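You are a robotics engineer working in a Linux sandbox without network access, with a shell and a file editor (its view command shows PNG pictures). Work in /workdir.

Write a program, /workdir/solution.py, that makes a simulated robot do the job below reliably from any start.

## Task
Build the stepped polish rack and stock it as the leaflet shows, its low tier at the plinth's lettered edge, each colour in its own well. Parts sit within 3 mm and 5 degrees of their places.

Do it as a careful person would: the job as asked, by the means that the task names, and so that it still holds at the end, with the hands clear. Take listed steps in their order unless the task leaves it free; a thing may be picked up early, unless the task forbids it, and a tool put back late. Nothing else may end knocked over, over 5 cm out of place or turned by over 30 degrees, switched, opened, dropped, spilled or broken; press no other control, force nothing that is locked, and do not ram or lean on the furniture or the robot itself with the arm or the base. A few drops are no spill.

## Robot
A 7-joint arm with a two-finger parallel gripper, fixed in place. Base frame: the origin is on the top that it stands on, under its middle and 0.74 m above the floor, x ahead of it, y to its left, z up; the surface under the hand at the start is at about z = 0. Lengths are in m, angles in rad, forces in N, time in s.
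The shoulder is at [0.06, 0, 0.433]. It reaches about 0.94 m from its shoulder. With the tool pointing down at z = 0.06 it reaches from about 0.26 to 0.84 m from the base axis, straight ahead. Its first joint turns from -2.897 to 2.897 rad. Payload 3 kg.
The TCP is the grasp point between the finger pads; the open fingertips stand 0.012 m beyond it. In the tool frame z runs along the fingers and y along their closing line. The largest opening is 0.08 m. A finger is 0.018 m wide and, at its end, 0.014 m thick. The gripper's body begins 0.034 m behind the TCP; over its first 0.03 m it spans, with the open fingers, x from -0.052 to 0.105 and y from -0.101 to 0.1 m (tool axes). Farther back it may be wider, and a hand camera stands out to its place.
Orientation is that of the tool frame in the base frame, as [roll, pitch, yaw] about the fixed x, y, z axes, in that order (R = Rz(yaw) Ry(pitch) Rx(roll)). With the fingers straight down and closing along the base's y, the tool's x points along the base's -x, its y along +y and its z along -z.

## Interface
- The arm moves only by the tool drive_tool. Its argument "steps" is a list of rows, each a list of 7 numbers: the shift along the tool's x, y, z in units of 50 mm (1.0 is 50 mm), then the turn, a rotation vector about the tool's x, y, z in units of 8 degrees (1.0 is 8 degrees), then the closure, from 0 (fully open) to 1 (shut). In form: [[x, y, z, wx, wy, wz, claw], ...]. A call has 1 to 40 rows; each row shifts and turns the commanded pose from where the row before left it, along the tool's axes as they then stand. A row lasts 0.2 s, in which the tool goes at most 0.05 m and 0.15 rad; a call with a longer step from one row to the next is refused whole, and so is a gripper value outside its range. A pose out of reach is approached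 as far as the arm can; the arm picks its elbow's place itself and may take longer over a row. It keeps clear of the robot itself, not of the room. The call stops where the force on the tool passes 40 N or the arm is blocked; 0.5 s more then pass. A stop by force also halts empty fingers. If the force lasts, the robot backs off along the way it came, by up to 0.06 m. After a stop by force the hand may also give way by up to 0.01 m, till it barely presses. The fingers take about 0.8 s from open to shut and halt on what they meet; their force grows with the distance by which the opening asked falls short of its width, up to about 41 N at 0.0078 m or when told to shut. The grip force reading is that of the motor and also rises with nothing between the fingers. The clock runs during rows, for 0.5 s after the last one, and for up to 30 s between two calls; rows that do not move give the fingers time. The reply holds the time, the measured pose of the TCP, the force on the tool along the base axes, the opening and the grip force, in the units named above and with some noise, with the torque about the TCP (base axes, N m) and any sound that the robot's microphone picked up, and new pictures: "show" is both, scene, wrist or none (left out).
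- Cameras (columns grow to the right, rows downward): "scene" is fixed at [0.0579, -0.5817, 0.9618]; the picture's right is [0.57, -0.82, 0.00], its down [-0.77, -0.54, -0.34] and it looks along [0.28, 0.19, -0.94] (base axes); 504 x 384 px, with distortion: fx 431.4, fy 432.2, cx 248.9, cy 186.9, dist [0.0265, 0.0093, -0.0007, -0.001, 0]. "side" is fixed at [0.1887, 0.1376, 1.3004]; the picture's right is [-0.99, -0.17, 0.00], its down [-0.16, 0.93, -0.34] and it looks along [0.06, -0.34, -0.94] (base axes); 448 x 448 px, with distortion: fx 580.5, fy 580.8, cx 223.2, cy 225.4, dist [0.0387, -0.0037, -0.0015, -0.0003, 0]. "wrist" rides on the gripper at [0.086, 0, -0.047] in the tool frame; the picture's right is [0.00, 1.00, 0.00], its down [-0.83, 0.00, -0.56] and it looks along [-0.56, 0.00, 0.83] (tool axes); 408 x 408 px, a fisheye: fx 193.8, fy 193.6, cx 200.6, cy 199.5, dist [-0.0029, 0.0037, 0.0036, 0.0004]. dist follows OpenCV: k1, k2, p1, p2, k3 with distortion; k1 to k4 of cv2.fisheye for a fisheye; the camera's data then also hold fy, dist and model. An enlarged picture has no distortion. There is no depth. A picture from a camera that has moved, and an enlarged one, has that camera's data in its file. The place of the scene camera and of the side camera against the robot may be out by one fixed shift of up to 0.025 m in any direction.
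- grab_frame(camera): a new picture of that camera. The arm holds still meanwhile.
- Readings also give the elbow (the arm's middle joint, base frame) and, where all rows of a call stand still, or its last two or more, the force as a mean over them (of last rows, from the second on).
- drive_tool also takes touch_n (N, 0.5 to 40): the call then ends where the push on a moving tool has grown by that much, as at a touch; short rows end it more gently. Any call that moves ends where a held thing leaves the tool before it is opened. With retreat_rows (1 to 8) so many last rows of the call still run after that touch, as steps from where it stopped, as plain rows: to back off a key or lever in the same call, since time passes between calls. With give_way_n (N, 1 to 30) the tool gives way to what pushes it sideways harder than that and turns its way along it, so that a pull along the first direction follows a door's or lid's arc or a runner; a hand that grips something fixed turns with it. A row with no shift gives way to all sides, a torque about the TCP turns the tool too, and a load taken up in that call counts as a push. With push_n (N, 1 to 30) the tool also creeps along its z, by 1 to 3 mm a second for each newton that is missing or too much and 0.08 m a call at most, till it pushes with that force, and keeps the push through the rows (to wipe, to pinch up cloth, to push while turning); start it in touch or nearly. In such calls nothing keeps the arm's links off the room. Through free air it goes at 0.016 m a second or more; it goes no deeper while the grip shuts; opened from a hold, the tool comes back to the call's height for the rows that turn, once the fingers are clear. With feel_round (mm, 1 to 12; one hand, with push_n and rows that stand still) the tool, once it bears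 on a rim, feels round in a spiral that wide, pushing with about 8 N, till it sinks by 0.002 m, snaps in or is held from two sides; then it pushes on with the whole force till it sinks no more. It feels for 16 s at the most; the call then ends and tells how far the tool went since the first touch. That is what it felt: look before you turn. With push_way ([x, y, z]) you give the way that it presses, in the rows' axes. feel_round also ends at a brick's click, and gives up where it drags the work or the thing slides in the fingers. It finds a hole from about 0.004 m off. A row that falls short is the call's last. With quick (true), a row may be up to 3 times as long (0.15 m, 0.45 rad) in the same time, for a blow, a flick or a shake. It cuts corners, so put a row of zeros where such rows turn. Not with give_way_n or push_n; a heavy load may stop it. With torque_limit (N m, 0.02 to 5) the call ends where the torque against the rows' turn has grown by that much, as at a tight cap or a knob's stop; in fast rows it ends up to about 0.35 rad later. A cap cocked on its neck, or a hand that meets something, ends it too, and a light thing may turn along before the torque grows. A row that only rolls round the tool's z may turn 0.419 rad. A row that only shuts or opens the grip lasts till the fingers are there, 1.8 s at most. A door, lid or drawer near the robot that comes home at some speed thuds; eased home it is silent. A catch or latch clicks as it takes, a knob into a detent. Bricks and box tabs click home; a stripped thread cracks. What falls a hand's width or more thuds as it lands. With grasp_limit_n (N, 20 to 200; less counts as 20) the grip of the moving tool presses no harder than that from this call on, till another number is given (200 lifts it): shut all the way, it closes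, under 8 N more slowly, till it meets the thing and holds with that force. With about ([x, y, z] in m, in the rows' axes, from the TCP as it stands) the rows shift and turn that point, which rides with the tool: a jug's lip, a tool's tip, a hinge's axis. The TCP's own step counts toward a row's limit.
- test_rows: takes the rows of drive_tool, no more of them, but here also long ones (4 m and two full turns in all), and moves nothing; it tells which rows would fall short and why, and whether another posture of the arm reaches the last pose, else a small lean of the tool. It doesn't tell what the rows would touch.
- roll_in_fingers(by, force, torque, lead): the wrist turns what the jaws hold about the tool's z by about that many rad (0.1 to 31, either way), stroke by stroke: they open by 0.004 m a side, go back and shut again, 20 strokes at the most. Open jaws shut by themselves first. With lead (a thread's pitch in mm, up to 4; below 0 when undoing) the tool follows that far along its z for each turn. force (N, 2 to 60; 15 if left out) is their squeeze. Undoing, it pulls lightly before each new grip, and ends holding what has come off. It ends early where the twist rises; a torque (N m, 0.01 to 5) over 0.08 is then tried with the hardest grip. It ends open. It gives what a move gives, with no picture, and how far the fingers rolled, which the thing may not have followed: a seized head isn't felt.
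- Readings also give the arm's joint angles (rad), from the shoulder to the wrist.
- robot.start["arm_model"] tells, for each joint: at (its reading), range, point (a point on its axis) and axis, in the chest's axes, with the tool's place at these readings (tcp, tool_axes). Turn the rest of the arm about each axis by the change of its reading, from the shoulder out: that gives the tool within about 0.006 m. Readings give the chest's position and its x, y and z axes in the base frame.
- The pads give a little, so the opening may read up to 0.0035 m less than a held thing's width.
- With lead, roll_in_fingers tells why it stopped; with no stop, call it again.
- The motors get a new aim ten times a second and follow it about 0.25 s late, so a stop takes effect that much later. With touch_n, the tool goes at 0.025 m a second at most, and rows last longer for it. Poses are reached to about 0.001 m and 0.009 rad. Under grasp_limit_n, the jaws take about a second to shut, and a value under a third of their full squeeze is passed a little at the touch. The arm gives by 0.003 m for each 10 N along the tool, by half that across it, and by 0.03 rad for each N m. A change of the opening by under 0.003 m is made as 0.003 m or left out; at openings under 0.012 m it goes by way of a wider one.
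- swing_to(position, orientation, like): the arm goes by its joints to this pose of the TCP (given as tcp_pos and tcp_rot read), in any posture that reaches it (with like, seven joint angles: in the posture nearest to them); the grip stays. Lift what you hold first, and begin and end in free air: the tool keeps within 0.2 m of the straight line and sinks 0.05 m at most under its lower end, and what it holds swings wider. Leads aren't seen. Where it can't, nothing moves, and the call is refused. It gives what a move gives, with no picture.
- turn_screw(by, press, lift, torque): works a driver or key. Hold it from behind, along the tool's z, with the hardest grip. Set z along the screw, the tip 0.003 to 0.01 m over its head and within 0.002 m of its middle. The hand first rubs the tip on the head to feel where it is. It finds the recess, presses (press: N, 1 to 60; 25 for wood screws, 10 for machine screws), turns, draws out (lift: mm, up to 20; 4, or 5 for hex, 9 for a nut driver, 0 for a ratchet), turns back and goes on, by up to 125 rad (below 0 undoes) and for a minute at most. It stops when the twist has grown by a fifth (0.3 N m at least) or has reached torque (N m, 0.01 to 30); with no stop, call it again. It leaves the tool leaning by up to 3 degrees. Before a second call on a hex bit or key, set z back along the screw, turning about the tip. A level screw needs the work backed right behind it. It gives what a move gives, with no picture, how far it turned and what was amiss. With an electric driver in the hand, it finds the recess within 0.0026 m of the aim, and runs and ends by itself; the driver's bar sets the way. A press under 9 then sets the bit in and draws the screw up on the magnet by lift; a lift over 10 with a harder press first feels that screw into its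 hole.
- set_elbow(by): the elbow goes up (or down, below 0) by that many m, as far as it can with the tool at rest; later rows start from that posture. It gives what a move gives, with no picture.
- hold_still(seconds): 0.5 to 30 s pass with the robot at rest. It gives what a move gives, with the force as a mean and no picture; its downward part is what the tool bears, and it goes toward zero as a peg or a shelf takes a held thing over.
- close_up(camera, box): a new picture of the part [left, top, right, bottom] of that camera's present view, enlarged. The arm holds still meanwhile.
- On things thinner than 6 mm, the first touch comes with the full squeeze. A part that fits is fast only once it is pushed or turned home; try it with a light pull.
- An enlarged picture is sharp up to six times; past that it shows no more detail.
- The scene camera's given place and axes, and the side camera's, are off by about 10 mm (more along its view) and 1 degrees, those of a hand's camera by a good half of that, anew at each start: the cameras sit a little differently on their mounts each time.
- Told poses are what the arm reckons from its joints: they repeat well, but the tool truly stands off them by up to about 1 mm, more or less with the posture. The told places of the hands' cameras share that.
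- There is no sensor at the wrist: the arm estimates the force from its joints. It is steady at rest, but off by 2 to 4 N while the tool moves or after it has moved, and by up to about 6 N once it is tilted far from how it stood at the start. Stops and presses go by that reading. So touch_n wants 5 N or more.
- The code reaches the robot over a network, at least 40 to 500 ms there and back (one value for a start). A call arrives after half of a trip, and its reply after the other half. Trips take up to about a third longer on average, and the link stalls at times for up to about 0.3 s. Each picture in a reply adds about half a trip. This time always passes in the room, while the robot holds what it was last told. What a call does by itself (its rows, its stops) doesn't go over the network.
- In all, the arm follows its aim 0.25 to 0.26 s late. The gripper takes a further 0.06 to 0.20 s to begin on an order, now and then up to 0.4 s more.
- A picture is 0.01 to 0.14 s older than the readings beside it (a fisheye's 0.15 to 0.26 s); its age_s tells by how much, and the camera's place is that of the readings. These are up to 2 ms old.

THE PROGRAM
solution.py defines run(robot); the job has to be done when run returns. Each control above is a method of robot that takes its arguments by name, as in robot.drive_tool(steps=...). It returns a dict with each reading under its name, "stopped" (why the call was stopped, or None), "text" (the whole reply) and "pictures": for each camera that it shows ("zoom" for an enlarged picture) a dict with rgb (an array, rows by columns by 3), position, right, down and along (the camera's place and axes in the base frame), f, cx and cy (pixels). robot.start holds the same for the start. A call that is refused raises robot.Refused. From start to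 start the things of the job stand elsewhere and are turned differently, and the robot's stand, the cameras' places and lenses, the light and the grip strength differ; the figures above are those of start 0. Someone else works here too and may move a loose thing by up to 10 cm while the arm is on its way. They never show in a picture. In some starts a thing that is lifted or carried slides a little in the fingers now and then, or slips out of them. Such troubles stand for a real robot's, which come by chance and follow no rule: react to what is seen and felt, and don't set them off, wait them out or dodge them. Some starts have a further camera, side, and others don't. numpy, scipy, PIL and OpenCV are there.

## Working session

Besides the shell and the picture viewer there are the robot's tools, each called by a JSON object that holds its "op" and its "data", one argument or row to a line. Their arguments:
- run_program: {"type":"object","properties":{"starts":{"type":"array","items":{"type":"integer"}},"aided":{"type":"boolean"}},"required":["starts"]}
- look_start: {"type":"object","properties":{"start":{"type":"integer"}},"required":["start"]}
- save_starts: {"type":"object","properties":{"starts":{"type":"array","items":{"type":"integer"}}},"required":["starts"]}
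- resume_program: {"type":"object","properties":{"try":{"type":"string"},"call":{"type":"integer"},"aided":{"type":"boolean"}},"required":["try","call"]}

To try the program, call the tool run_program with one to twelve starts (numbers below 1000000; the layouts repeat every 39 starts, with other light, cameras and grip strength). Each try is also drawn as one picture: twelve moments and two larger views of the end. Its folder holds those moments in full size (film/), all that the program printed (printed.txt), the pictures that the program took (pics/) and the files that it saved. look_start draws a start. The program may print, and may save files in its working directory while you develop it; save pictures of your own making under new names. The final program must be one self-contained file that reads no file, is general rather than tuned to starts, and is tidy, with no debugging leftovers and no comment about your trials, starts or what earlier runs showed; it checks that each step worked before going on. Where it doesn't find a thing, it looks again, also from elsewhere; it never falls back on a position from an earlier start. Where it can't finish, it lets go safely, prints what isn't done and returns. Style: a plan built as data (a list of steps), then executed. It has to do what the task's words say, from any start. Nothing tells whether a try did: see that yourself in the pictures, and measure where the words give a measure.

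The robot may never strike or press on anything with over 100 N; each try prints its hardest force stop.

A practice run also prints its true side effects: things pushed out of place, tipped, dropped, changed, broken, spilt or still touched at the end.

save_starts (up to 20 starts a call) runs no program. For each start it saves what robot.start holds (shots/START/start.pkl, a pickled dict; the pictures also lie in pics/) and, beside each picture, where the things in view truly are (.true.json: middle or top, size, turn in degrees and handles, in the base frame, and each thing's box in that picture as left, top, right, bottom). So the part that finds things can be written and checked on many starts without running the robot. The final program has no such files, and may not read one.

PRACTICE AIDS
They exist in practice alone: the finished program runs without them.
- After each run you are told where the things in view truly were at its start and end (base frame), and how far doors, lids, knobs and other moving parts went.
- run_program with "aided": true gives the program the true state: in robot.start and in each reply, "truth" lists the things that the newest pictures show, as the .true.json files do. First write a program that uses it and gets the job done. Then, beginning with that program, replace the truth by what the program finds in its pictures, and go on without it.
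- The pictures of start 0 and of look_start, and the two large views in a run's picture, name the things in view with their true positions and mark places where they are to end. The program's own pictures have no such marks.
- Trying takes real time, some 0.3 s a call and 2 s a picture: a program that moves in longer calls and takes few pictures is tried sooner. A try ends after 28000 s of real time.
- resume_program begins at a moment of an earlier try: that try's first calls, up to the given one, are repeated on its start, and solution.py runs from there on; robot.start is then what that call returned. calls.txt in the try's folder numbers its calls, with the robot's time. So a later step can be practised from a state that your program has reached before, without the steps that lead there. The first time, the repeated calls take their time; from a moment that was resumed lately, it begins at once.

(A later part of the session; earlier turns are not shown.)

```bash
cd /workdir && cat src/e_arm.py src/f_control.py src/g_plan.py
```

```text
# ---------------------------------------------------------------- the arm's geometry

SHOULDER = np.array([0.06, 0.0, 0.433])
UPPER_ARM = np.array([0.0825, 0.0, 0.316])
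FOREARM = np.array([-0.0825, 0.0, 0.384])
WRIST_TO_TCP = np.array([-0.088, 0.0, 0.207])
JOINT_RANGE = np.array([[-2.862, 2.862], [-1.728, 1.728], [-2.862, 2.862], [0.105, 3.037],
                        [-2.862, 2.862], [-0.576, 3.124], [-3.648, 2.077]])
HEADROOM, HEADROOM_FROM = 0.68, 0.34

# Balls that cover the links: the joint they follow, their place from the shoulder, elbow or wrist, their radius.
LINK_BALLS = [(1, 0, 0.055, 0, 0.07), (1, 0, -0.055, 0, 0.07), (1, 0, 0, 0.1, 0.07), (2, 0, 0, 0.19, 0.065),
              (2, 0.04, 0.02, 0.26, 0.07), (3, 0, 0.05, 0, 0.065), (3, 0, -0.05, 0, 0.065), (3, -0.06, 0, 0.07, 0.07),
              (3, -0.0825, 0, 0.14, 0.06), (4, 0, 0.05, -0.17, 0.055), (4, 0, 0.08, -0.09, 0.045), (4, 0, 0.065, 0, 0.06),
              (5, 0, -0.01, 0, 0.056), (5, -0.088, 0, -0.03, 0.055), (5, -0.088, 0, 0.03, 0.052), (5, -0.088, 0, 0.075, 0.047),
              (6, -0.045, -0.045, 0.082, 0.034)]
WRIST_BALLS = slice(9, None)
BASE_BALLS = np.array([[0.055, 0, 0.11, 0.078], [0.057, 0, 0.16, 0.07], [0.06, 0, 0.22, 0.062], [0.06, 0, 0.29, 0.065], [0.06, 0, 0.36, 0.075],
                       [0.06, 0, 0.433, 0.1], [-0.02, 0, 0.14, 0.08]])


def spin(axis, angles):
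    """Rotation matrices about y (1) or z (2) for an array of angles."""
    a, b = (2, 0) if axis == 1 else (0, 1)
    out = np.zeros(np.shape(angles) + (3, 3))
    out[..., axis, axis] = 1
    out[..., a, a] = out[..., b, b] = np.cos(angles)
    out[..., b, a] = np.sin(angles)
    out[..., a, b] = -out[..., b, a]
    return out


def forward(joints):
    """For rows of joint angles: the tool's poses and the link balls (x, y, z, radius)."""
    joints = np.atleast_2d(joints)
    axes = list(itertools.accumulate((spin(2 - k % 2, joints[:, k]) for k in range(7)), np.matmul))
    elbow = SHOULDER + axes[2] @ UPPER_ARM
    wrist = elbow + axes[3] @ FOREARM
    origins = [SHOULDER] * 3 + [elbow, wrist, wrist, wrist + axes[5] @ (WRIST_TO_TCP * EX)]
    balls = np.zeros((len(joints), len(LINK_BALLS), 4))
    for k, (joint, *place, radius) in enumerate(LINK_BALLS):
        balls[:, k, :3], balls[:, k, 3] = origins[joint] + axes[joint] @ place, radius
    poses = np.tile(np.eye(4), (len(joints), 1, 1))
    poses[:, :3, :3], poses[:, :3, 3] = axes[6], wrist + axes[5] @ WRIST_TO_TCP
    return poses, balls


def postures(pose):
    """All the joint angles, finely sampled, that put the tool at the pose."""
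    q7 = np.arange(*JOINT_RANGE[6], 0.008)
    hand = pose[:3, :3] @ spin(2, -q7)
    span = pose[:3, 3] - hand @ WRIST_TO_TCP - SHOULDER
    upper, lower = np.linalg.norm(UPPER_ARM), np.linalg.norm(FOREARM)
    crook = math.atan2(UPPER_ARM[0], UPPER_ARM[2]) - math.atan2(FOREARM[0], FOREARM[2])
    found = []
    with np.errstate(invalid="ignore"):
        q4 = crook + np.arccos((dot(span, span) - upper ** 2 - lower ** 2) / (2 * upper * lower))
        in_forearm = spin(1, -q4) @ UPPER_ARM + FOREARM
        in_hand = np.einsum("nij,ni->nj", hand, span)
        opening = np.arccos(in_forearm[:, 2] / np.hypot(in_hand[:, 0], in_hand[:, 2]))
        for sign in (1, -1):
            q6 = wrap(sign * opening - np.arctan2(in_hand[:, 0], in_hand[:, 2]))
            rolled = np.einsum("nij,nj->ni", spin(1, q6), in_hand) * np.sign(in_forearm[:, :1])
            q5 = np.arctan2(-rolled[:, 1], rolled[:, 0])
            arm = hand @ spin(1, -q6) @ spin(2, -q5) @ spin(1, -q4)
            for flip in (1, -1):
                found.append(np.c_[np.arctan2(flip * arm[:, 1, 2], flip * arm[:, 0, 2]), flip * np.arccos(arm[:, 2, 2]),
                                   np.arctan2(flip * arm[:, 2, 1], -flip * arm[:, 2, 0]), q4, q5, q6, q7])
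    found = np.vstack(found)
    return found[((found > JOINT_RANGE[:, 0] + 0.02) & (found < JOINT_RANGE[:, 1] - 0.02)).all(1)]


def strain(joints):
    """How awkward postures are: twisted upper arm or forearm, joints near their stops."""
    room = np.minimum(joints - JOINT_RANGE[:, 0], JOINT_RANGE[:, 1] - joints)
    near_stops = np.maximum(0, 1 - room / np.array([0.4, 0.4, 0.4, 0.12, 0.4, 0.4, 0.3])) ** 2
    swivel = np.sin(joints[..., 1]) * np.sin(joints[..., 2])
    return 3 * near_stops.sum(-1) + 0.5 * joints[..., 2] ** 2 + 4 * swivel ** 2 + 0.15 * joints[..., 4] ** 2


def follow(joints, poses):
    """The postures that the arm passes through, from joints on, as its tool follows the poses; or None."""
    passed = [joints]
    for pose in poses:
        for _ in range(10):
            tools = forward(joints + 1e-5 * np.eye(8, 7, -1))[0]
            miss = offset(tools[0], pose)
            if np.abs(miss).max() < 0.001:
                break
            steps = inverse(tools[0]) @ tools[1:] * 1e5
            rates = np.c_[steps[:, :3, 3], steps[:, 2, 1], steps[:, 0, 2], steps[:, 1, 0]]
            for _ in range(2):
                wanted = joints + rates @ np.linalg.solve(rates.T @ rates + 1e-5 * np.eye(6), miss)
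                rates[(wanted < JOINT_RANGE[:, 0]) | (wanted > JOINT_RANGE[:, 1])] = 0
            joints = np.clip(wanted, *JOINT_RANGE.T)
        else:
            return None
        passed.append(joints)
    return np.array(passed)


def between(start, end, length=0.03, angle=0.15):
    """Poses at even steps along the straight way from start (left out) to end."""
    six = offset(start, end)
    count = max(1, math.ceil(np.linalg.norm(six[:3]) / length), math.ceil(np.linalg.norm(six[3:]) / angle))
    return [start @ nudge(six * (k + 1) / count) for k in range(count)]


def aim(place, azimuth, pitch=0.0, roll=0.0):
    """The tool pointing down with its camera towards azimuth; pitch above zero lifts the camera's side."""
    return level(*place, azimuth) @ turn(EX * math.pi) @ turn(EY * pitch) @ turn(EX * roll)


# ---------------------------------------------------------------- clearance

class Solids:
    """Boxes, each with its own pose."""

    def __init__(self, groups):
        frames = [pose @ shift(*b.mean(0)) for pose, boxes in groups for b in boxes]
        self.frames = np.array(frames).reshape(-1, 4, 4)
        self.halves = np.array([(b[1] - b[0]) / 2 for _, boxes in groups for b in boxes]).reshape(-1, 3)

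    def underside(self, pose):
        frames = pose @ self.frames
        return (frames[:, 2, 3] - dot(np.abs(frames[:, 2, :3]), self.halves)).min()

    def gap_to_balls(self, balls):
        """For each row of balls, the least gap to any box."""
        local = np.einsum("mij,nkmi->nkmj", self.frames[:, :3, :3], balls[:, :, None, :3] - self.frames[:, :3, 3])
        beyond = np.abs(local) - self.halves
        gaps = np.linalg.norm(np.maximum(beyond, 0), axis=3) + np.minimum(beyond.max(3), 0)
        return (gaps - balls[:, :, None, 3]).min((1, 2), initial=1.0)

    def gap_to(self, others, pose, ample=0.05):
        """The least gap, by separating axes and at most ample, to other boxes carried by pose."""
        theirs = pose @ others.frames
        apart = theirs[None, :, :3, 3] - self.frames[:, None, :3, 3]
        beyond = np.abs(np.einsum("mij,mni->mnj", self.frames[:, :3, :3], apart)) - self.halves[:, None]
        mine, other = np.nonzero(beyond.max(2) - np.linalg.norm(others.halves, axis=1) < ample)
        a, b = self.frames[mine, :3, :3].transpose(0, 2, 1), theirs[other, :3, :3].transpose(0, 2, 1)
        axes = unit(np.concatenate([a, b, np.cross(a[:, :, None], b[:, None]).reshape(-1, 9, 3)], 1))
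        extent = (np.abs(axes @ a.transpose(0, 2, 1)) @ self.halves[mine, :, None]
                  + np.abs(axes @ b.transpose(0, 2, 1)) @ others.halves[other, :, None])[..., 0]
        gaps = np.where(dot(axes, axes) > 0.5, np.abs(dot(axes, apart[mine, other, None])) - extent, -1.0)
        return gaps.max(1).min(initial=ample)


PALM = [box((-0.022, 0.022), (-0.088, 0.088), (-0.064, -0.034)), box((-0.024, 0.024), (-0.096, 0.096), (-0.064, -0.0365)),
        box((-0.026, 0.026), (-0.102, 0.102), (-0.064, -0.041)), box((-0.033, 0.033), (-0.104, 0.104), (-0.1, -0.058)), box((-0.053, 0), (-0.02, 0.02), (-0.1, -0.043)),
        box((0.072, 0.096), (-0.014, 0.014), (-0.06, -0.04)), box((0.08, 0.106), (-0.014, 0.014), (-0.075, -0.054)),
        box((0.02, 0.09), (-0.009, 0.009), (-0.11, -0.06))]
STAND = [box((-0.2, 0.148), (-0.132, 0.217), (0.068, 0.101)), box((-0.13, 0.1), (-0.11, 0.15), (0, 0.07)),
         box((-0.195, -0.105), (0.115, 0.205), (0.1, 1.5))]
COMPASS = circle(1, 0, 24)[:, :2]


def fingers(opening):
    return [box((-half, half), (sign * opening / 2, sign * (opening / 2 + thick)), along) for sign in (1, -1)
            for half, thick, along in ((0.008, 0.0142, (-0.006, 0.011)), (0.01, 0.02, (-0.018, -0.006)), (0.011, 0.027, (-0.034, -0.018)))]


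def hand(opening, *loads):
    """The hand's solids in the tool's axes, with those of loads: pairs of a pose in these axes and boxes."""
    return Solids([(np.eye(4), PALM + fingers(opening)), *loads])


def fingertips(opening):
    return np.array(list(itertools.product((-0.009, 0.009), (-opening / 2 - 0.014, opening / 2 + 0.014), [0.012])))


PALM_SOLIDS = Solids([(np.eye(4), PALM)])
PALM_CORNERS = Shape("palm", PALM).corners


class Room:
    """What the arm must keep clear of: things, its stand, the top, all that lies far from the known ground,
    and whatever hangs overhead along the wall behind the leaflet. Balks are tool poses that did not work out."""

    def __init__(self, bodies, ground, balks):
        self.balks = balks
        self.things = Solids([(np.eye(4), STAND)] + [(b.pose, b.shape.solids) for b in bodies])
        self.bounds = np.maximum((np.array(ground)[:, :2] @ COMPASS.T).max(0) + 0.21, COMPASS @ SHOULDER[:2] + 0.25)
        self.eaves = COMPASS, COMPASS @ SHOULDER[:2] + HEADROOM_FROM
        for leaflet in (b for b in bodies if b.shape is LEAFLET):
            back = unit(leaflet.pose[:2, 1])[None]
            self.eaves = back, back @ leaflet.pose[:2, 3] - 0.1

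    def hand_gap(self, solids, pose):
        corners = carry(pose, PALM_CORNERS)
        return min(self.things.gap_to(solids, pose), corners[:, 2].min() - TRAY_FLOOR,
                   (self.bounds - corners[:, :2] @ COMPASS.T).min())

    def arm_gaps(self, joints):
        """For rows of joint angles, the least gap of the links to anything."""
        poses, balls = forward(joints)
        centres, radii = balls[..., :3], balls[..., 3]
        overhead = np.maximum(HEADROOM - centres[..., 2], (self.eaves[1] - centres[..., :2] @ self.eaves[0].T).min(2)) - radii
        around = (self.bounds - centres[..., :2] @ COMPASS.T).min(2) - radii
        wrist = balls[:, WRIST_BALLS, None]
        to_base = np.linalg.norm(wrist[..., :3] - BASE_BALLS[:, :3], axis=3) - wrist[..., 3] - BASE_BALLS[:, 3]
        base = np.tile(BASE_BALLS, (len(poses), 1, 1))
        base[..., :3] = (BASE_BALLS[:, :3] - poses[:, None, :3, 3]) @ poses[:, :3, :3]
        return np.minimum.reduce([self.things.gap_to_balls(balls), PALM_SOLIDS.gap_to_balls(base), to_base.min((1, 2)),
                                  np.minimum.reduce([overhead, around, centres[..., 2] - radii - TRAY_FLOOR]).min(1)])

    def gap_along(self, joints, solids):
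        return min(self.arm_gaps(joints).min(), *(self.hand_gap(solids, pose) for pose in forward(joints)[0]))

    def posture(self, route, near=None):
        """The cost of the best posture from which the tool can follow a route, and the joints at the route's end."""
        def effort(joints):
            return strain(joints) + (0 if near is None else 0.08 * np.abs(joints - near).sum(-1))

        options = postures(route[0])
        options = options[np.argsort(effort(options))][:360:6]
        best = math.inf, None
        if len(options):
            costs = effort(options) + crowding(self.arm_gaps(options))
            poses = [pose for start, end in zip(route, route[1:]) for pose in between(start, end)]
            for index in np.argsort(costs)[:3]:
                passed = follow(options[index], poses) if costs[index] < best[0] - 0.5 else None
                cost = math.inf if passed is None else effort(passed).max() + crowding(self.arm_gaps(passed).min())
                if cost < best[0]:
                    best = float(cost), passed[-1]
        return best


def crowding(gap, ample=0.02):
    """The cost of passing something with this gap."""
    return np.where(gap < MM, math.inf, 4 * np.maximum(0, 1 - gap / ample) ** 3)


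# ---------------------------------------------------------------- commanding the robot

WIDEST = 0.08


class Trouble(Exception):
    """Something did not go as planned; the step that met it is tried again."""


class Arm:
    """The robot's controls in terms of poses, with its latest readings."""

    def __init__(self, robot):
        self.robot = robot
        self.mount = Body(None, np.eye(4))
        self.claw = 0.0
        self.holding = None
        self._note(robot.start, None)

    def _note(self, reply, goal):
        self.pose = shift(*reply["tcp_pos"])
        self.pose[:3, :3] = Rotation.from_euler("xyz", reply["tcp_rot"]).as_matrix()
        self.joints = np.array(reply["joint angles"], float)
        self.opening = float(reply["gripper_width"])
        self.stopped = reply["stopped"]
        self.goal = self.pose if goal is None or self.stopped else goal
        if self.holding is not None and (self.opening < self.holding / 3 or "left the tool" in (self.stopped or "")):
            self.holding = None
            raise Trouble("the part slipped out of the fingers")
        return not self.stopped

    def swing(self, joints, pose=None, splits=2):
        """Goes by the joints to a posture, in halves if the robot finds the arc too wide."""
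        pose = forward(joints)[0][0] if pose is None else pose
        angles = Rotation.from_matrix(pose[:3, :3]).as_euler("xyz")
        try:
            reply = self.robot.swing_to(position=pose[:3, 3].tolist(), orientation=angles.tolist(), like=joints.tolist())
        except self.robot.Refused as refusal:
            if not splits:
                raise Trouble(f"the arm refused to swing ({refusal})") from refusal
            return self.swing((self.joints + joints) / 2, None, splits - 1) and self.swing(joints, pose, splits - 1)
        return self._note(reply, pose)

    def drive(self, *route, stride=0.025, **options):
        """Moves straight from pose to pose; tells whether the tool got through without a stop."""
        poses = [self.goal]
        for pose in route:
            if max(gap(poses[-1], pose)) > 0.02 * MM:
                poses += between(poses[-1], pose, stride, 4 * stride)
        rows = [offset(a, b) / np.repeat([0.05, 8 * DEG], 3) for a, b in zip(poses, poses[1:])]
        for first in range(0, len(rows), 40):
            steps = [row.tolist() + [self.claw] for row in rows[first:first + 40]]
            if not self._note(self.robot.drive_tool(steps=steps, **options), poses[first + len(steps)]):
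                return False
        return True

    def move(self, *route, **options):
        """Like drive, where a stop means trouble."""
        if not self.drive(*route, **options):
            raise Trouble(f"the hand was held up ({self.stopped})")

    def set_fingers(self, opening):
        claw, self.holding = float(np.clip(1 - opening / WIDEST, 0, 1)), None
        if claw != self.claw:
            self.claw = claw
            self._note(self.robot.drive_tool(steps=[[0.0] * 6 + [claw]]), self.goal)

    def look(self, points=(), field=0.07):
        """A whole picture, then enlarged ones that cover the points with fields about that wide."""
        self._note(self.robot.hold_still(seconds=0.5), self.goal)
        whole = View(self.robot.grab_frame(camera="wrist")["pictures"]["wrist"], self.opening, self.mount)
        return [whole] + self.zoom(whole, points, field)

    def zoom(self, whole, points, field=0.07):
        views = []
        for point in points:
            pixel = whole.pixels(point)
            if whole.framed(pixel, 10) and not any(view.framed(view.pixels(point), 70) for view in views):
                half = np.clip(whole.focal[0] * field / 2 / np.linalg.norm(point - whole.pose[:3, 3]), 30, 75)
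                centre = np.clip(pixel, half, whole.size - half)
                reply = self.robot.close_up(camera="wrist", box=[int(v) for v in np.r_[centre - half, centre + half]])
                views.append(View(reply["pictures"]["zoom"], self.opening, self.mount))
        return views


# ---------------------------------------------------------------- ways to hold the parts

@dataclass(eq=False)
class Grasp:
    """The tool's pose in a part's axes, the width it holds, the opening it comes with, and what speaks against it."""
    pose: np.ndarray
    width: float
    opening: float
    cost: float
    rough: bool = False


@dataclass(eq=False)
class Kind:
    """How one kind of part is handled: its grasps, the turns that leave it alike, how deep it goes in, where it waits
    over its seat, its points that are worth a close look, and how far (degrees) it may roll and yaw between the pads."""
    shape: Shape
    grasps: list
    twins: list
    depth: float
    hover: tuple
    marks: list
    play: tuple


def spins(count):
    return [turn(EZ * 2 * math.pi * k / count) for k in range(count)]


def leaning(place, azimuth, pitch=0, roll=0):
    return aim(place, azimuth * DEG, pitch * DEG, roll * DEG)


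def grazing(rest, point, azimuth, pitch, clear):
    """The tool, in the axes of a resting part, with its lowest fingertips at a point but just clear of the floor."""
    tool = leaning((0, 0, 0), azimuth, pitch)
    tip = carry(tool, (-0.009 * np.clip(pitch / 15, -1, 1), 0, 0.012))
    tool[:3, 3] = *(carry(rest, point) - tip)[:2], clear - carry(tool, fingertips(0))[:, 2].min()
    return inverse(rest) @ tool


def raising(rest, point, foot, pitch, clear):
    """A grazing tool that leans so that the lying part can be stood up with the direction foot pointing down."""
    azimuth = math.atan2(*(rest[:3, :3] @ foot)[1::-1]) / DEG
    return grazing(rest, point, azimuth + 180 * (pitch < 0), pitch, clear)


def side_grasps():
    by_faces = [Grasp(leaning((0, 0.034, 0.088), azimuth, pitch), 2 * SIDE_HALF, 0.024, cost + (pitch / 25) ** 2)
                for azimuth, cost in ((-90, 0), (90, 1.5)) for pitch in (0, 10, -10, 20, -20, 30, -30)]
    return by_faces + [Grasp(raising(rest, (0, STEP_RUN, 0.086), -EZ, pitch, MM), STEP_RUN, 0.062, cost)
                       for rest in SIDE.falls for pitch, cost in ((-32, 4), (45, 5), (35, 6))]


def tier_grasps():
    across = [Grasp(grazing(np.eye(4), (x * MM, 0, 0), azimuth, pitch, MM), 2 * TIER_Y, 0.053, (x / 30) ** 2 + (pitch / 15) ** 2)
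              for x in (0, 20, -20, 40, -40) for azimuth in (0, 180) for pitch in (0, 12, -12, 25)]
    by_wells = [Grasp(leaning((0, WELL_Y, TIER_TOP - (8.5 - abs(pitch) / 8) * MM), azimuth, pitch) @ shift(z=-0.012),
                      0.067, 0.076, 4 + (pitch / 30) ** 2, abs(pitch) > 10)
                for azimuth in (-90, 90) for pitch in (0, 8, -8, -15, -20, -25, -30)]
    by_an_end = [Grasp(raising(rest, (0.08 * end, 0, 0), -end * EX, pitch, MM), width, width + 0.01, 8, True)
                 for rest, width in zip(TIER.rests + TIER.falls, [2 * TIER_Y] * 2 + [TIER_TOP] * 2)
                 for end in (1, -1) for pitch in (45, -35)]
    return across + by_wells + by_an_end


def rail_grasps():
    by_bar = [Grasp(leaning((x * MM, 0, BAR_HEIGHT), 0, pitch) @ shift(z=-reach * MM), 2 * BAR_RADIUS, 0.014,
                    (x / 40) ** 2 + (pitch / 15) ** 2 + reach / 8)
              for x in range(-45, 46, 15) for pitch in (0, 12, -12) for reach in (0, 4, 7.5)]
    return by_bar + [Grasp(raising(RAIL.falls[0], (x, 0, 0.023), -EZ, pitch, 0.2 * MM), 2 * BAR_RADIUS, 0.016, cost)
                     for x in (-LEG_X, LEG_X) for pitch, cost in ((-33, 4), (45, 6))]


def bottle_grasps():
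    return ([Grasp(leaning((0, 0, 0.057), 0, pitch), 2 * CAP_RADIUS, 0.025, (pitch / 30) ** 2, pitch < -12)
             for pitch in (0, 15, -10, 30, -25)]
            + [Grasp(raising(BOTTLE.rests[1], (0, 0, 0.052), -EZ, pitch, 1.5 * MM), 2 * CAP_RADIUS, 0.028, cost, True)
               for pitch, cost in ((45, 3), (-33, 4))])


SIDES = Kind(SIDE, side_grasps(), spins(1), SLOT_DEPTH, (0.03, 0, 0.025), [pin_foot(0), pin_foot(1)], (0.03, 0.1))
TIERS = Kind(TIER, tier_grasps(), spins(1), PIN_HEIGHT, (0, -0.01, 0.04), [(x, 0, TIER_TOP) for x in (-0.075, 0.075)], (0.5, 0.5))
RAILS = Kind(RAIL, rail_grasps(), spins(2), LEG_DEPTH, (0, 0, 0.022), [(x, 0, 0.015) for x in (-LEG_X, LEG_X)], (3, 0.3))
BOTTLES = Kind(BOTTLE, bottle_grasps(), spins(24), WELL_DEPTH, (0, 0, 0.025), [(0, 0, 0.03)], (0.3, 0.3))


# ---------------------------------------------------------------- the plan

@dataclass(eq=False)
class Step:
    """A part to be fitted. Each mate names a host, a point of the host, and the point of the part that goes there."""
    name: str
    kind: Kind
    mates: list
    colour: str = ""

    @property
    def sort(self):
        return self.kind.shape, self.colour

    @property
    def hosts(self):
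        return list(dict.fromkeys(host for host, _, _ in self.mates))

    @property
    def needs(self):
        """The steps that must be done first; among the rails and among the bottles the order is free."""
        return [step.name for step in PLAN[:PLAN.index(self)] if step.kind is not self.kind or self.kind in (SIDES, TIERS)]


TIER_NAMES = ["low tier", "middle tier", "top tier"]
SIDE_PLACES = {"left side": -SIDE_X, "right side": SIDE_X}
COLOURS = [["red", "orange", "yellow"], ["green", "teal", "blue"], ["purple", "pink", "black"]]

PLAN = (
    [Step(name, SIDES, [("plinth", (x, y, PLINTH_TOP - SLOT_DEPTH), (0, y, 0)) for y in (-0.06, 0.06)])
     for name, x in SIDE_PLACES.items()]
    + [Step(tier, TIERS, [(side, pin_foot(k), (x, 0, 0)) for side, x in SIDE_PLACES.items()])
       for k, tier in enumerate(TIER_NAMES)]
    + [Step(f"rail of the {tier}", RAILS, [(tier, (x, LEG_Y, TIER_TOP - LEG_DEPTH), (x, 0, 0)) for x in (-LEG_X, LEG_X)])
       for tier in TIER_NAMES]
    + [Step(f"{colour} bottle", BOTTLES, [(tier, (x, WELL_Y, TIER_TOP - WELL_DEPTH), (0, 0, 0))], colour)
       for tier, row in zip(TIER_NAMES, COLOURS) for x, colour in zip((-WELL_X, 0, WELL_X), row)]
)

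HOMES = {"plinth": np.zeros(3)}
for planned in PLAN:
    HOMES[planned.name] = np.mean([HOMES[host] + point - np.array(own) for host, point, own in planned.mates], 0)
```

```bash
cd /workdir && cat src/h_bench.py src/i_routes.py
```

```text
# ---------------------------------------------------------------- what is known of the work place

# For each shape: how many there are, the least score in a sweep and the least support of a fit.
STOCK = {PLINTH: (1, 0.4, 0.7), LEAFLET: (1, 0.3, 0.7), TIER: (3, 0.55, 0.62), SIDE: (2, 0.65, 0.5), RAIL: (3, 0.85, 0.33),
         BOTTLE: (1, 0.5, 0.45)}
SORTS = [(shape, "") for shape in STOCK if shape is not BOTTLE] + [(BOTTLE, colour) for row in COLOURS for colour in row]


class Bench:
    """The things that have been seen: loose ones, the one in hand, and by name those that make up the rack."""

    def __init__(self):
        self.loose, self.held, self.built = [], None, {}
        self.fixtures, self.vacated, self.balks, self.phantoms = [], [], [], []
        self.last_seen = {}
        self.rack_lost = False
        self.white = np.full(3, 170.0)
        self.ground = [np.array([0.39, 0.0, 0.0])]

    @property
    def bodies(self):
        return self.loose + list(self.built.values())

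    def all_of(self, shape, colour=""):
        return [b for b in self.bodies + [self.held] if b and b.shape is shape and b.colour == colour]

    def missing(self):
        return [sort for sort in SORTS if len(self.all_of(*sort)) < STOCK[sort[0]][0]]

    def room(self, *without):
        return Room([b for b in self.bodies + self.fixtures if b not in without], self.ground, self.balks)

    def lose(self, body):
        self.last_seen[body.shape, body.colour] = body.place
        self.loose = [b for b in self.loose if b is not body]
        self.built = {name: b for name, b in self.built.items() if b is not body}

    def pick_up(self, part):
        self.loose.remove(part)
        self.held = part
        self.fixtures += part.holders
        if part.pose[2, 2] > 0.99 and not part.astray:
            self.vacated.append(Body(part.shape, part.pose))

    # ---- the rack

    def seat(self, step):
        """Where a step's part belongs, going by its hosts."""
        targets = np.array([carry(self.built[host].pose, point) for host, point, _ in step.mates])
        own = np.array([point for _, _, point in step.mates])
        yaw = yaw_of(self.built[step.hosts[0]].pose)
        if len(own) > 1:
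            yaw = math.atan2(*(targets[1] - targets[0])[1::-1]) - math.atan2(*(own[1] - own[0])[1::-1])
        return level(*targets.mean(0), yaw) @ shift(*-own.mean(0))

    def seated(self, step, views):
        """The step's part if the views show it in its seat, or None."""
        seat, shape = self.seat(step), step.kind.shape
        part = Body(shape, seat, step.colour)
        scene = [b for b in self.bodies if b is not self.built.get(step.name)]
        fit([Freedom([part], seat @ shift(*shape.middle), spread(1.5, 1.5))], views, scene, (3, 2, 1.5, 1, 0.7))
        off = np.linalg.norm(part.place - carry(seat, shape.middle))
        say("   seated?", step.name, offset(seat, part.pose) * 1000, "%.2f %.0f" % (part.support, part.evidence))
        if (part.support > 0.45 and off < 2.5 * MM and part.pose[2, 2] > math.cos(4 * DEG)
                and (not step.colour or colour_share(part, views, scene, self.white) > 0.1)):
            part.pose = seat
            return part
        return None

    def place_rack(self, pose):
        for name, body in self.built.items():
            body.pose = level(*pose[:2, 3], 0, yaw_of(pose)) @ shift(*HOMES[name])

    def fit_rack(self, views, leeway, reaches, screens=()):
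        """Fits the rack as one piece; tells what share of its edges then show."""
        plinth, rack = self.built["plinth"], list(self.built.values())
        self.place_rack(plinth.pose)
        freedom = Freedom(rack, plinth.pose, spread((leeway, leeway, 0.6), (0.03, 0.03, leeway / 2)))
        fit([freedom], views, self.bodies + list(screens), reaches)
        return sum(b.support * b.evidence for b in rack) / (sum(b.evidence for b in rack) + 1e-9)

    def measure_rack(self, views, hosts=(), screens=()):
        """Finds the rack near its known place, and the hosts within their play; notes if it is not there."""
        before = self.built["plinth"].pose
        share = self.fit_rack(views, 1, (2.5, 1.5, 1), screens)
        if share < 0.65:
            near = self.built["plinth"].pose
            wider = self.fit_rack(views, 5, (8, 6, 4, 2.5, 1.5, 1), screens)
            if wider < share + 0.08:
                self.place_rack(near)
                wider = self.fit_rack(views, 1, (1,), screens)
            share = wider
        say("   rack share %.2f" % share)
        self.rack_lost = share < 0.45
        if self.rack_lost:
            self.place_rack(before)
        elif hosts:
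            fit([upright(self.built[name], (0.5, 0.5, 0.2), (0.1, 0.1, 0.3)) for name in hosts], views, self.bodies + list(screens), (1.5, 1, 0.7, 0.7))

    def find_rack(self, views):
        """Looks for the rack, as far as it is built, all round its last place."""
        self.measure_rack(views)
        if self.rack_lost:
            before = self.built["plinth"].pose
            whole = Shape("rack", [solid + HOMES[name] for name, b in self.built.items() for solid in b.shape.screens])
            for name, body in self.built.items():
                whole.include(body.shape, HOMES[name])
            for pose, _ in Chart(wide(views), before[:3, 3], 0.2, self.white).sweep(whole, np.eye(4), "", 4):
                self.place_rack(min((pose @ end for end in spins(2)), key=lambda pose: gap(before, pose)[1]))
                self.measure_rack(views)
                if not self.rack_lost:
                    self.ground += list(carry(self.built["plinth"].pose, PLINTH.corners))
                    return
            self.place_rack(before)

    # ---- loose things

    def settle(self, shape, colour, pose, views):
        """The body that fits the views best near a pose, on the top or on a tray."""
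        scene = [b for b in self.bodies if np.linalg.norm(b.place - pose[:3, 3]) < 0.3]
        ends = spins(2) if shape is TIER else [shift(x) for x in (0, -0.006, 0.006)] if shape is RAIL else spins(1)
        floors = [TRAY_FLOOR] if shape is RAIL and pose[2, 2] > 0.9 else [0, TRAY_FLOOR]
        tried = [Body(shape, shape.lowered(pose, floor) @ end, colour) for floor in floors for end in ends]
        for body in tried:
            fit([upright(body, (4, 4, 0.3), (0.05, 0.05, 3))], views, scene + body.holders, (5, 4, 2.5, 1.5, 1))
        return max(tried, key=lambda body: body.support)

    def refitted(self, part, views, reaches):
        """A copy of a loose part, fitted afresh to the views."""
        scene = [b for b in self.bodies if b is not part] + part.holders
        floors = [0, TRAY_FLOOR] if part.shape is BOTTLE and not part.astray else [part.shape.underside(part.pose)]
        leeway = (4, 3) if part.astray else ((4, 4, 0.5), (0.1, 0.1, 3))
        tried = [Body(part.shape, part.shape.lowered(part.pose, floor), part.colour) for floor in floors]
        for body in tried:
            fit([upright(body, *leeway)], views + list(part.views), scene, reaches)
            judge(body, views, scene + [body])
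        best = max(tried, key=lambda body: body.support)
        if part.colour and colour_share(best, views, scene, self.white) < 0.1:
            best.support /= 2
        return best

    def confirm(self, part, views):
        """Fits a part to near views; tells whether it is there, and forgets it if not."""
        body = self.refitted(part, views, (6, 4, 2.5, 1.5, 1, 0.7))
        if body.support < 0.4:
            self.phantoms.append(part)
            self.lose(part)
        else:
            part.pose = body.pose
        return body.support >= 0.4

    def review(self, views, but=None):
        """Checks the loose things near the camera, and forgets those that the views show to be gone."""
        for part in [b for b in self.loose if b.shape is not LEAFLET and b is not but]:
            if min(np.linalg.norm((part.place - view.pose[:3, 3])[:2]) for view in views) < 0.2:
                body = self.refitted(part, views, (4, 2.5, 1.5))
                say("   review", part.shape.name, part.colour, (body.place - part.place) * 1000, "%.2f %.0f" % (body.support, body.evidence))
                if body.support < 0.25 and body.evidence > 0.3 * len(part.shape.samples):
                    self.lose(part)

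    def admit(self, body, views, least_support):
        """Takes a body for a missing thing, if it is a good likeness and nothing else is known to be there."""
        if (body.support > least_support and (body.shape, body.colour) in self.missing() and not overlap(body, self.bodies)
                and (not body.colour or colour_share(body, views, self.bodies, self.white) > 0.15)):
            self.loose.append(body)

    def discover(self, views, centre, reach, sorts=SORTS, sure=0.0):
        """Adds the missing things that the views show resting in their usual way within reach of a centre."""
        sorts = [sort for sort in self.missing() if sort in sorts]
        chart = Chart(wide(views), centre, reach, self.white, 0.27 if (LEAFLET, "") in sorts else 0.14)
        for shape, colour in sorts:
            count, least_score, least_support = STOCK[shape]
            found = [(score, self.settle(shape, colour, pose, views)) for rest in shape.rests
                     for pose, score in chart.sweep(shape, rest, colour, count + 1) if score > least_score]
            for _, body in sorted(found, key=lambda pair: -pair[0] - pair[1].support):
                self.admit(body, views, max(least_support, sure))

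    def rummage(self, views, centre, reach, sort):
        """Bodies of a sort that the views may show within reach of a centre, however they lie or lean; the likeliest first."""
        shape, colour = sort
        scene = [b for b in self.bodies if np.linalg.norm((b.place - centre)[:2]) < reach + 0.15]
        top = max([0.03] + [carry(b.pose, b.shape.corners)[:, 2].max() for b in scene if b.shape in (PLINTH, TIER, SIDE) and shape is not SIDE])
        chart = Chart(wide(views), centre, reach, self.white, 0.11, scene)
        guesses = [guess for lean in shape.leans for floor in np.arange(-0.004, top + 0.004, 0.014)
                   for guess in chart.sweep(shape, shape.lowered(lean @ shift(*-shape.middle), floor), colour, 2)]
        bodies, begun = [], []
        for pose, _ in sorted(guesses, key=lambda guess: -guess[1]):
            body = Body(shape, pose, colour, astray=True)
            if len(begun) < 24 and sum(np.linalg.norm(body.place - place) < 0.02 for place in begun) < 6 and not overlap(body, scene):
                begun.append(body.place)
                for end in spins(2) if shape is TIER else spins(1):
                    bodies.append(replace(body, pose=pose @ end))
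                    fit([upright(bodies[-1], 6, 10)], views, scene, (6, 5, 4, 2.5, 1.5, 1))
        bodies = [b for b in bodies if not overlap(b, scene) and shape.underside(b.pose) > -0.006]
        return sorted(bodies, key=lambda body: -body.support * body.evidence / (body.evidence + 40))

    def add_landmarks(self, view):
        """Adds the plinth and the tiers that one view shows, however far off the camera's told pose is."""
        chart = Chart([view], view.pose[:3, 3], 0.42, self.white)
        for shape, floor in ((PLINTH, 0), (TIER, TRAY_FLOOR)):
            count, least_score, least_support = STOCK[shape]
            for pose, score in chart.sweep(shape, np.eye(4), "", count):
                body = Body(shape, shift(z=floor) @ pose)
                if score > least_score and (shape, "") in self.missing() and not overlap(body, self.bodies):
                    trial = Body(shape, body.pose)
                    fit([upright(trial, (10, 10, 12), (1, 1, 3))], [view], (), (6, 4, 2.5, 1.5, 1))
                    if trial.support > least_support:
                        self.loose.append(body)

    def calibrate(self, views, mount, reaches):
        """Finds how the camera sits on the hand from the plinth and the tiers, and what white looks like."""
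        marks = [b for b in self.bodies if b.shape in (PLINTH, TIER)]
        for body in marks:
            body.pose = level(*body.pose[:2, 3], 0 if body.shape is PLINTH else TRAY_FLOOR, yaw_of(body.pose))
        fit([upright(b, (20, 20, 0.3 if b.shape is PLINTH else 2), (0.05, 0.05, 5)) for b in marks], views, self.bodies, reaches, mount)
        spots = [carry(b.pose, (x, y, TIER_TOP)) for b in self.all_of(TIER) for x in (-0.07, -0.0235, 0.0235, 0.07) for y in (-0.006, 0.006)]
        if spots:
            shown = [view.colours(view.pixels(np.array(spots)))[view.sees(np.array(spots), self.bodies)] for view in views]
            self.white = np.median(np.vstack(shown + [self.white]), 0)


# ---------------------------------------------------------------- choosing grasps, routes and viewpoints

SLACK = 3.5 * MM


@dataclass(eq=False)
class Leg:
    """One end of a transfer: the part's pose there, the tool's way out as shifts, and the joints at its end."""
    pose: np.ndarray
    way: list
    cost: float
    joints: np.ndarray = None


@dataclass(eq=False)
class Transfer:
    part: Body
    grasp: Grasp
    take: Leg
    put: Leg

    @property
    def cost(self):
        return self.grasp.cost + self.take.cost + self.put.cost


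def along(way, pose):
    return [shift(*step) @ pose for step in way]


def backed_off(tool, distance=0.032):
    """The tool drawn back as steeply as the plane of its pads allows."""
    return shift(*distance * unit(EZ - tool[2, 1] * tool[:3, 1])) @ tool


def legs(kind, grasp, poses, ways, room, slack=0.0):
    """The legs that the hand has room for if it may stay high by slack, the cheapest first."""
    bare, laden = hand(grasp.opening), hand(grasp.width, (inverse(grasp.pose), kind.shape.solids))
    found = []
    for pose in poses:
        tool = pose @ grasp.pose
        if tool[2, 2] > -0.45 or carry(tool, fingertips(grasp.opening))[:, 2].min() < kind.shape.underside(pose) - 0.5 * MM:
            continue
        at_part = crowding(min(room.hand_gap(bare, shift(z=slack) @ tool), room.hand_gap(bare, backed_off(tool))), 0.012)
        at_part += 4 * sum(np.abs(offset(tool, balk) / (10 * MM, 10 * MM, 20 * MM, 0.1, 0.1, 0.2)).max() < 1 for balk in room.balks)
        for extra, way in ways if at_part < math.inf else []:
            route = along(way, tool)
            passed = between(route[1], route[-1], 0.02)
            cost = extra + max(at_part, crowding(min(room.hand_gap(laden, p) for p in passed) + MM, 0.008))
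            found.append(Leg(pose, way, float(cost)))
            if cost <= extra + at_part:
                break
    return sorted((leg for leg in found if leg.cost < math.inf), key=lambda leg: leg.cost)


def best_leg(options, grasp, room, near, limit=math.inf):
    """The leg that is cheapest, and under a limit, once the arm's posture counts too; or None."""
    best = None
    for leg in options:
        if leg.cost >= limit:
            break
        cost, joints = room.posture(along(leg.way, leg.pose @ grasp.pose), near)
        if leg.cost + cost < limit:
            best, limit = Leg(leg.pose, leg.way, leg.cost + cost, joints), leg.cost + cost - 0.1
    return best


def ways_out(kind, place):
    """Straight up, or up a little and then away from the robot or towards it; each with its cost."""
    up, outward = (kind.depth + 0.008) * EZ, unit((place - SHOULDER) * (1, 1, 0))
    return [(cost, [0 * up, up, up + rise * EZ + out * outward]) for cost, rise, out in
            ((0, 0.04, 0), (0.5, 0.04, 0.04), (1, 0.03, 0.08), (1, 0.04, -0.05))]


def ways_in(step, seat):
    """From the seat up to where the part waits: inward of its mates, so that the camera sees them."""
    kind = step.kind
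    inward = -np.sign(np.mean([point[0] for _, point, _ in step.mates]))
    hover = seat[:3, :3] @ (np.array(kind.hover) * (inward, 1, 1)) + kind.depth * EZ
    return [(0, [0 * EZ, hover[2] * EZ, hover]), (1, [0 * EZ, (kind.depth + 0.012) * EZ])]


def best_transfer(bench, kind, parts, targets, put_ways, joints, rough):
    """The cheapest way to bring one of the parts to one of the target poses, or None."""
    targets = [target @ twin for target in targets for twin in kind.twins]
    rooms = {part: bench.room(part) for part in parts}
    best, limit = None, math.inf
    for grasp, part in itertools.product(sorted(kind.grasps, key=lambda grasp: grasp.cost), parts):
        if grasp.cost < limit and (rough or not grasp.rough):
            room = rooms[part]
            takes = legs(kind, grasp, [part.pose @ twin for twin in kind.twins], ways_out(kind, part.place), room)
            puts = legs(kind, grasp, targets, put_ways, room, SLACK * (kind is RAILS)) if takes else []
            take = best_leg(takes, grasp, room, joints, limit - grasp.cost - puts[0].cost) if puts else None
            put = best_leg(puts, grasp, room, take.joints, limit - grasp.cost - take.cost) if take else None
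            if put:
                best = Transfer(part, grasp, take, put)
                limit = best.cost - 0.1
    return best


def rises(room, solids, pose, joints):
    """The pose and ever higher ones to which the tool can go straight up; each with the joints there."""
    found = [(pose, joints)]
    near = min(room.gap_along(joints[None], solids), 0.01)
    for height in (0.025, 0.05, 0.08, 0.12, 0.17, 0.23):
        passed = follow(found[-1][1], between(found[-1][0], shift(z=height) @ pose, 0.02))
        if passed is None or room.gap_along(passed, solids) < near - MM:
            break
        found.append((shift(z=height) @ pose, passed[-1]))
    return found


def swept(first, last):
    return np.linspace(first, last, 2 + int(np.abs(last - first).max() / 0.04))


def roominess(room, solids, pose):
    return min(room.hand_gap(solids, pose), solids.underside(pose) - 2 * TRAY_FLOOR)


def passable(room, solids, passed, margins):
    """Whether the hand keeps these margins in the postures passed, and the arm half as much."""
    return ((room.arm_gaps(passed) > margins / 2).all()
            and all(roominess(room, solids, pose) > margin for pose, margin in zip(forward(passed)[0], margins)))


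def detour(room, solids, first, last, ample):
    """Postures that lead from first to last round all obstacles, found by growing a random tree from each; or None."""
    ends = np.array([first, last])
    spare = np.array([min(roominess(room, solids, forward(end)[0][0]), 2 * room.arm_gaps(end)[0]) - MM for end in ends])

    def free(one, other):
        passed = swept(one, other)
        margins = (spare + 0.02 * np.abs(passed[:, None] - ends).max(2)).min(1)
        return passable(room, solids, passed, np.minimum(margins, ample))

    def nearest(tree, joints):
        return min(tree, key=lambda path: np.abs(path[-1] - joints) @ (2, 2, 1, 2, 1, 1, 0.5))

    random, trees = np.random.default_rng(0), [[[first]], [[last]]]
    for count in range(600):
        wish = first + (last - first) * random.uniform(0, 1, 7) + random.normal(0, 0.3, 7) - (0, 0.3, 0, 0.15, 0, 0, 0)
        path = nearest(trees[count % 2], wish)
        step = path[-1] + (wish - path[-1]) * min(1, random.uniform(0.1, 0.7) / np.abs(wish - path[-1]).max())
        step = np.clip(step, JOINT_RANGE[:, 0] + 0.05, JOINT_RANGE[:, 1] - 0.05)
        if free(path[-1], step):
            trees[count % 2].append(path + [step])
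            other = nearest(trees[1 - count % 2], step)
            if free(step, other[-1]):
                stops = (path + [step] + other[::-1])[::-1 if count % 2 else 1]
                kept = [0]
                while kept[-1] < len(stops) - 1:
                    kept.append(next(k for k in range(len(stops) - 1, kept[-1], -1) if free(stops[kept[-1]], stops[k])))
                return [stops[k] for k in kept[1:]]
    return None


def passage(room, solids, start, start_joints, end, end_joints):
    """The lowest roomy passage between two poses: the pose to climb to, the postures to swing to, and the pose
    at the last of these."""
    climbs, descents = rises(room, solids, start, start_joints), rises(room, solids, end, end_joints)
    pairs = sorted(itertools.product(range(len(climbs)), range(len(descents))), key=lambda pair: pair[0] ** 2 + pair[1] ** 2)
    for ample in (0.026, 0.014, 0.005):
        for (here, first), (there, last) in ((climbs[i], descents[j]) for i, j in pairs):
            passed = swept(first, last)
            if passable(room, solids, passed, np.full(len(passed), ample)):
                return here, [last], there
        (here, first), (there, last) = climbs[:3][-1], descents[:3][-1]
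        stops = detour(room, solids, first, last, ample)
        if stops:
            return here, stops, there
    raise Trouble("there is no clear way for the arm")


def viewpoint(room, solids, target, eyes, screens, near):
    """The best tool pose and joints from which the camera, at one of the eyes (cost, place), sees the target; or None."""
    options = []
    for (extra, eye), azimuth, pitch in itertools.product(eyes, range(0, 360, 20), (0, 20, -20)):
        tool = leaning((0, 0, 0), azimuth, pitch)
        tool[:3, 3] = eye - carry(tool, MOUNT[:3, 3])
        sight = unit(carry(inverse(tool @ MOUNT), target))
        if sight[2] > 0.75 and sight[1] < 0.2 and not any(
                hidden(carry(inverse(b.pose), [target]), carry(inverse(b.pose), eye), b.shape.screens, MM)[0] for b in screens):
            options.append((extra + 4 * (1 - sight[2]) + (pitch / 40) ** 2 + crowding(room.hand_gap(solids, tool) - 0.01), tool))
    best, least = None, math.inf
    for cost, tool in sorted(options, key=lambda option: option[0]):
        if cost >= least:
            break
        strained, joints = room.posture([tool], near)
        if cost + strained < least:
            best, least = (tool, joints), cost + strained
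    return best
```

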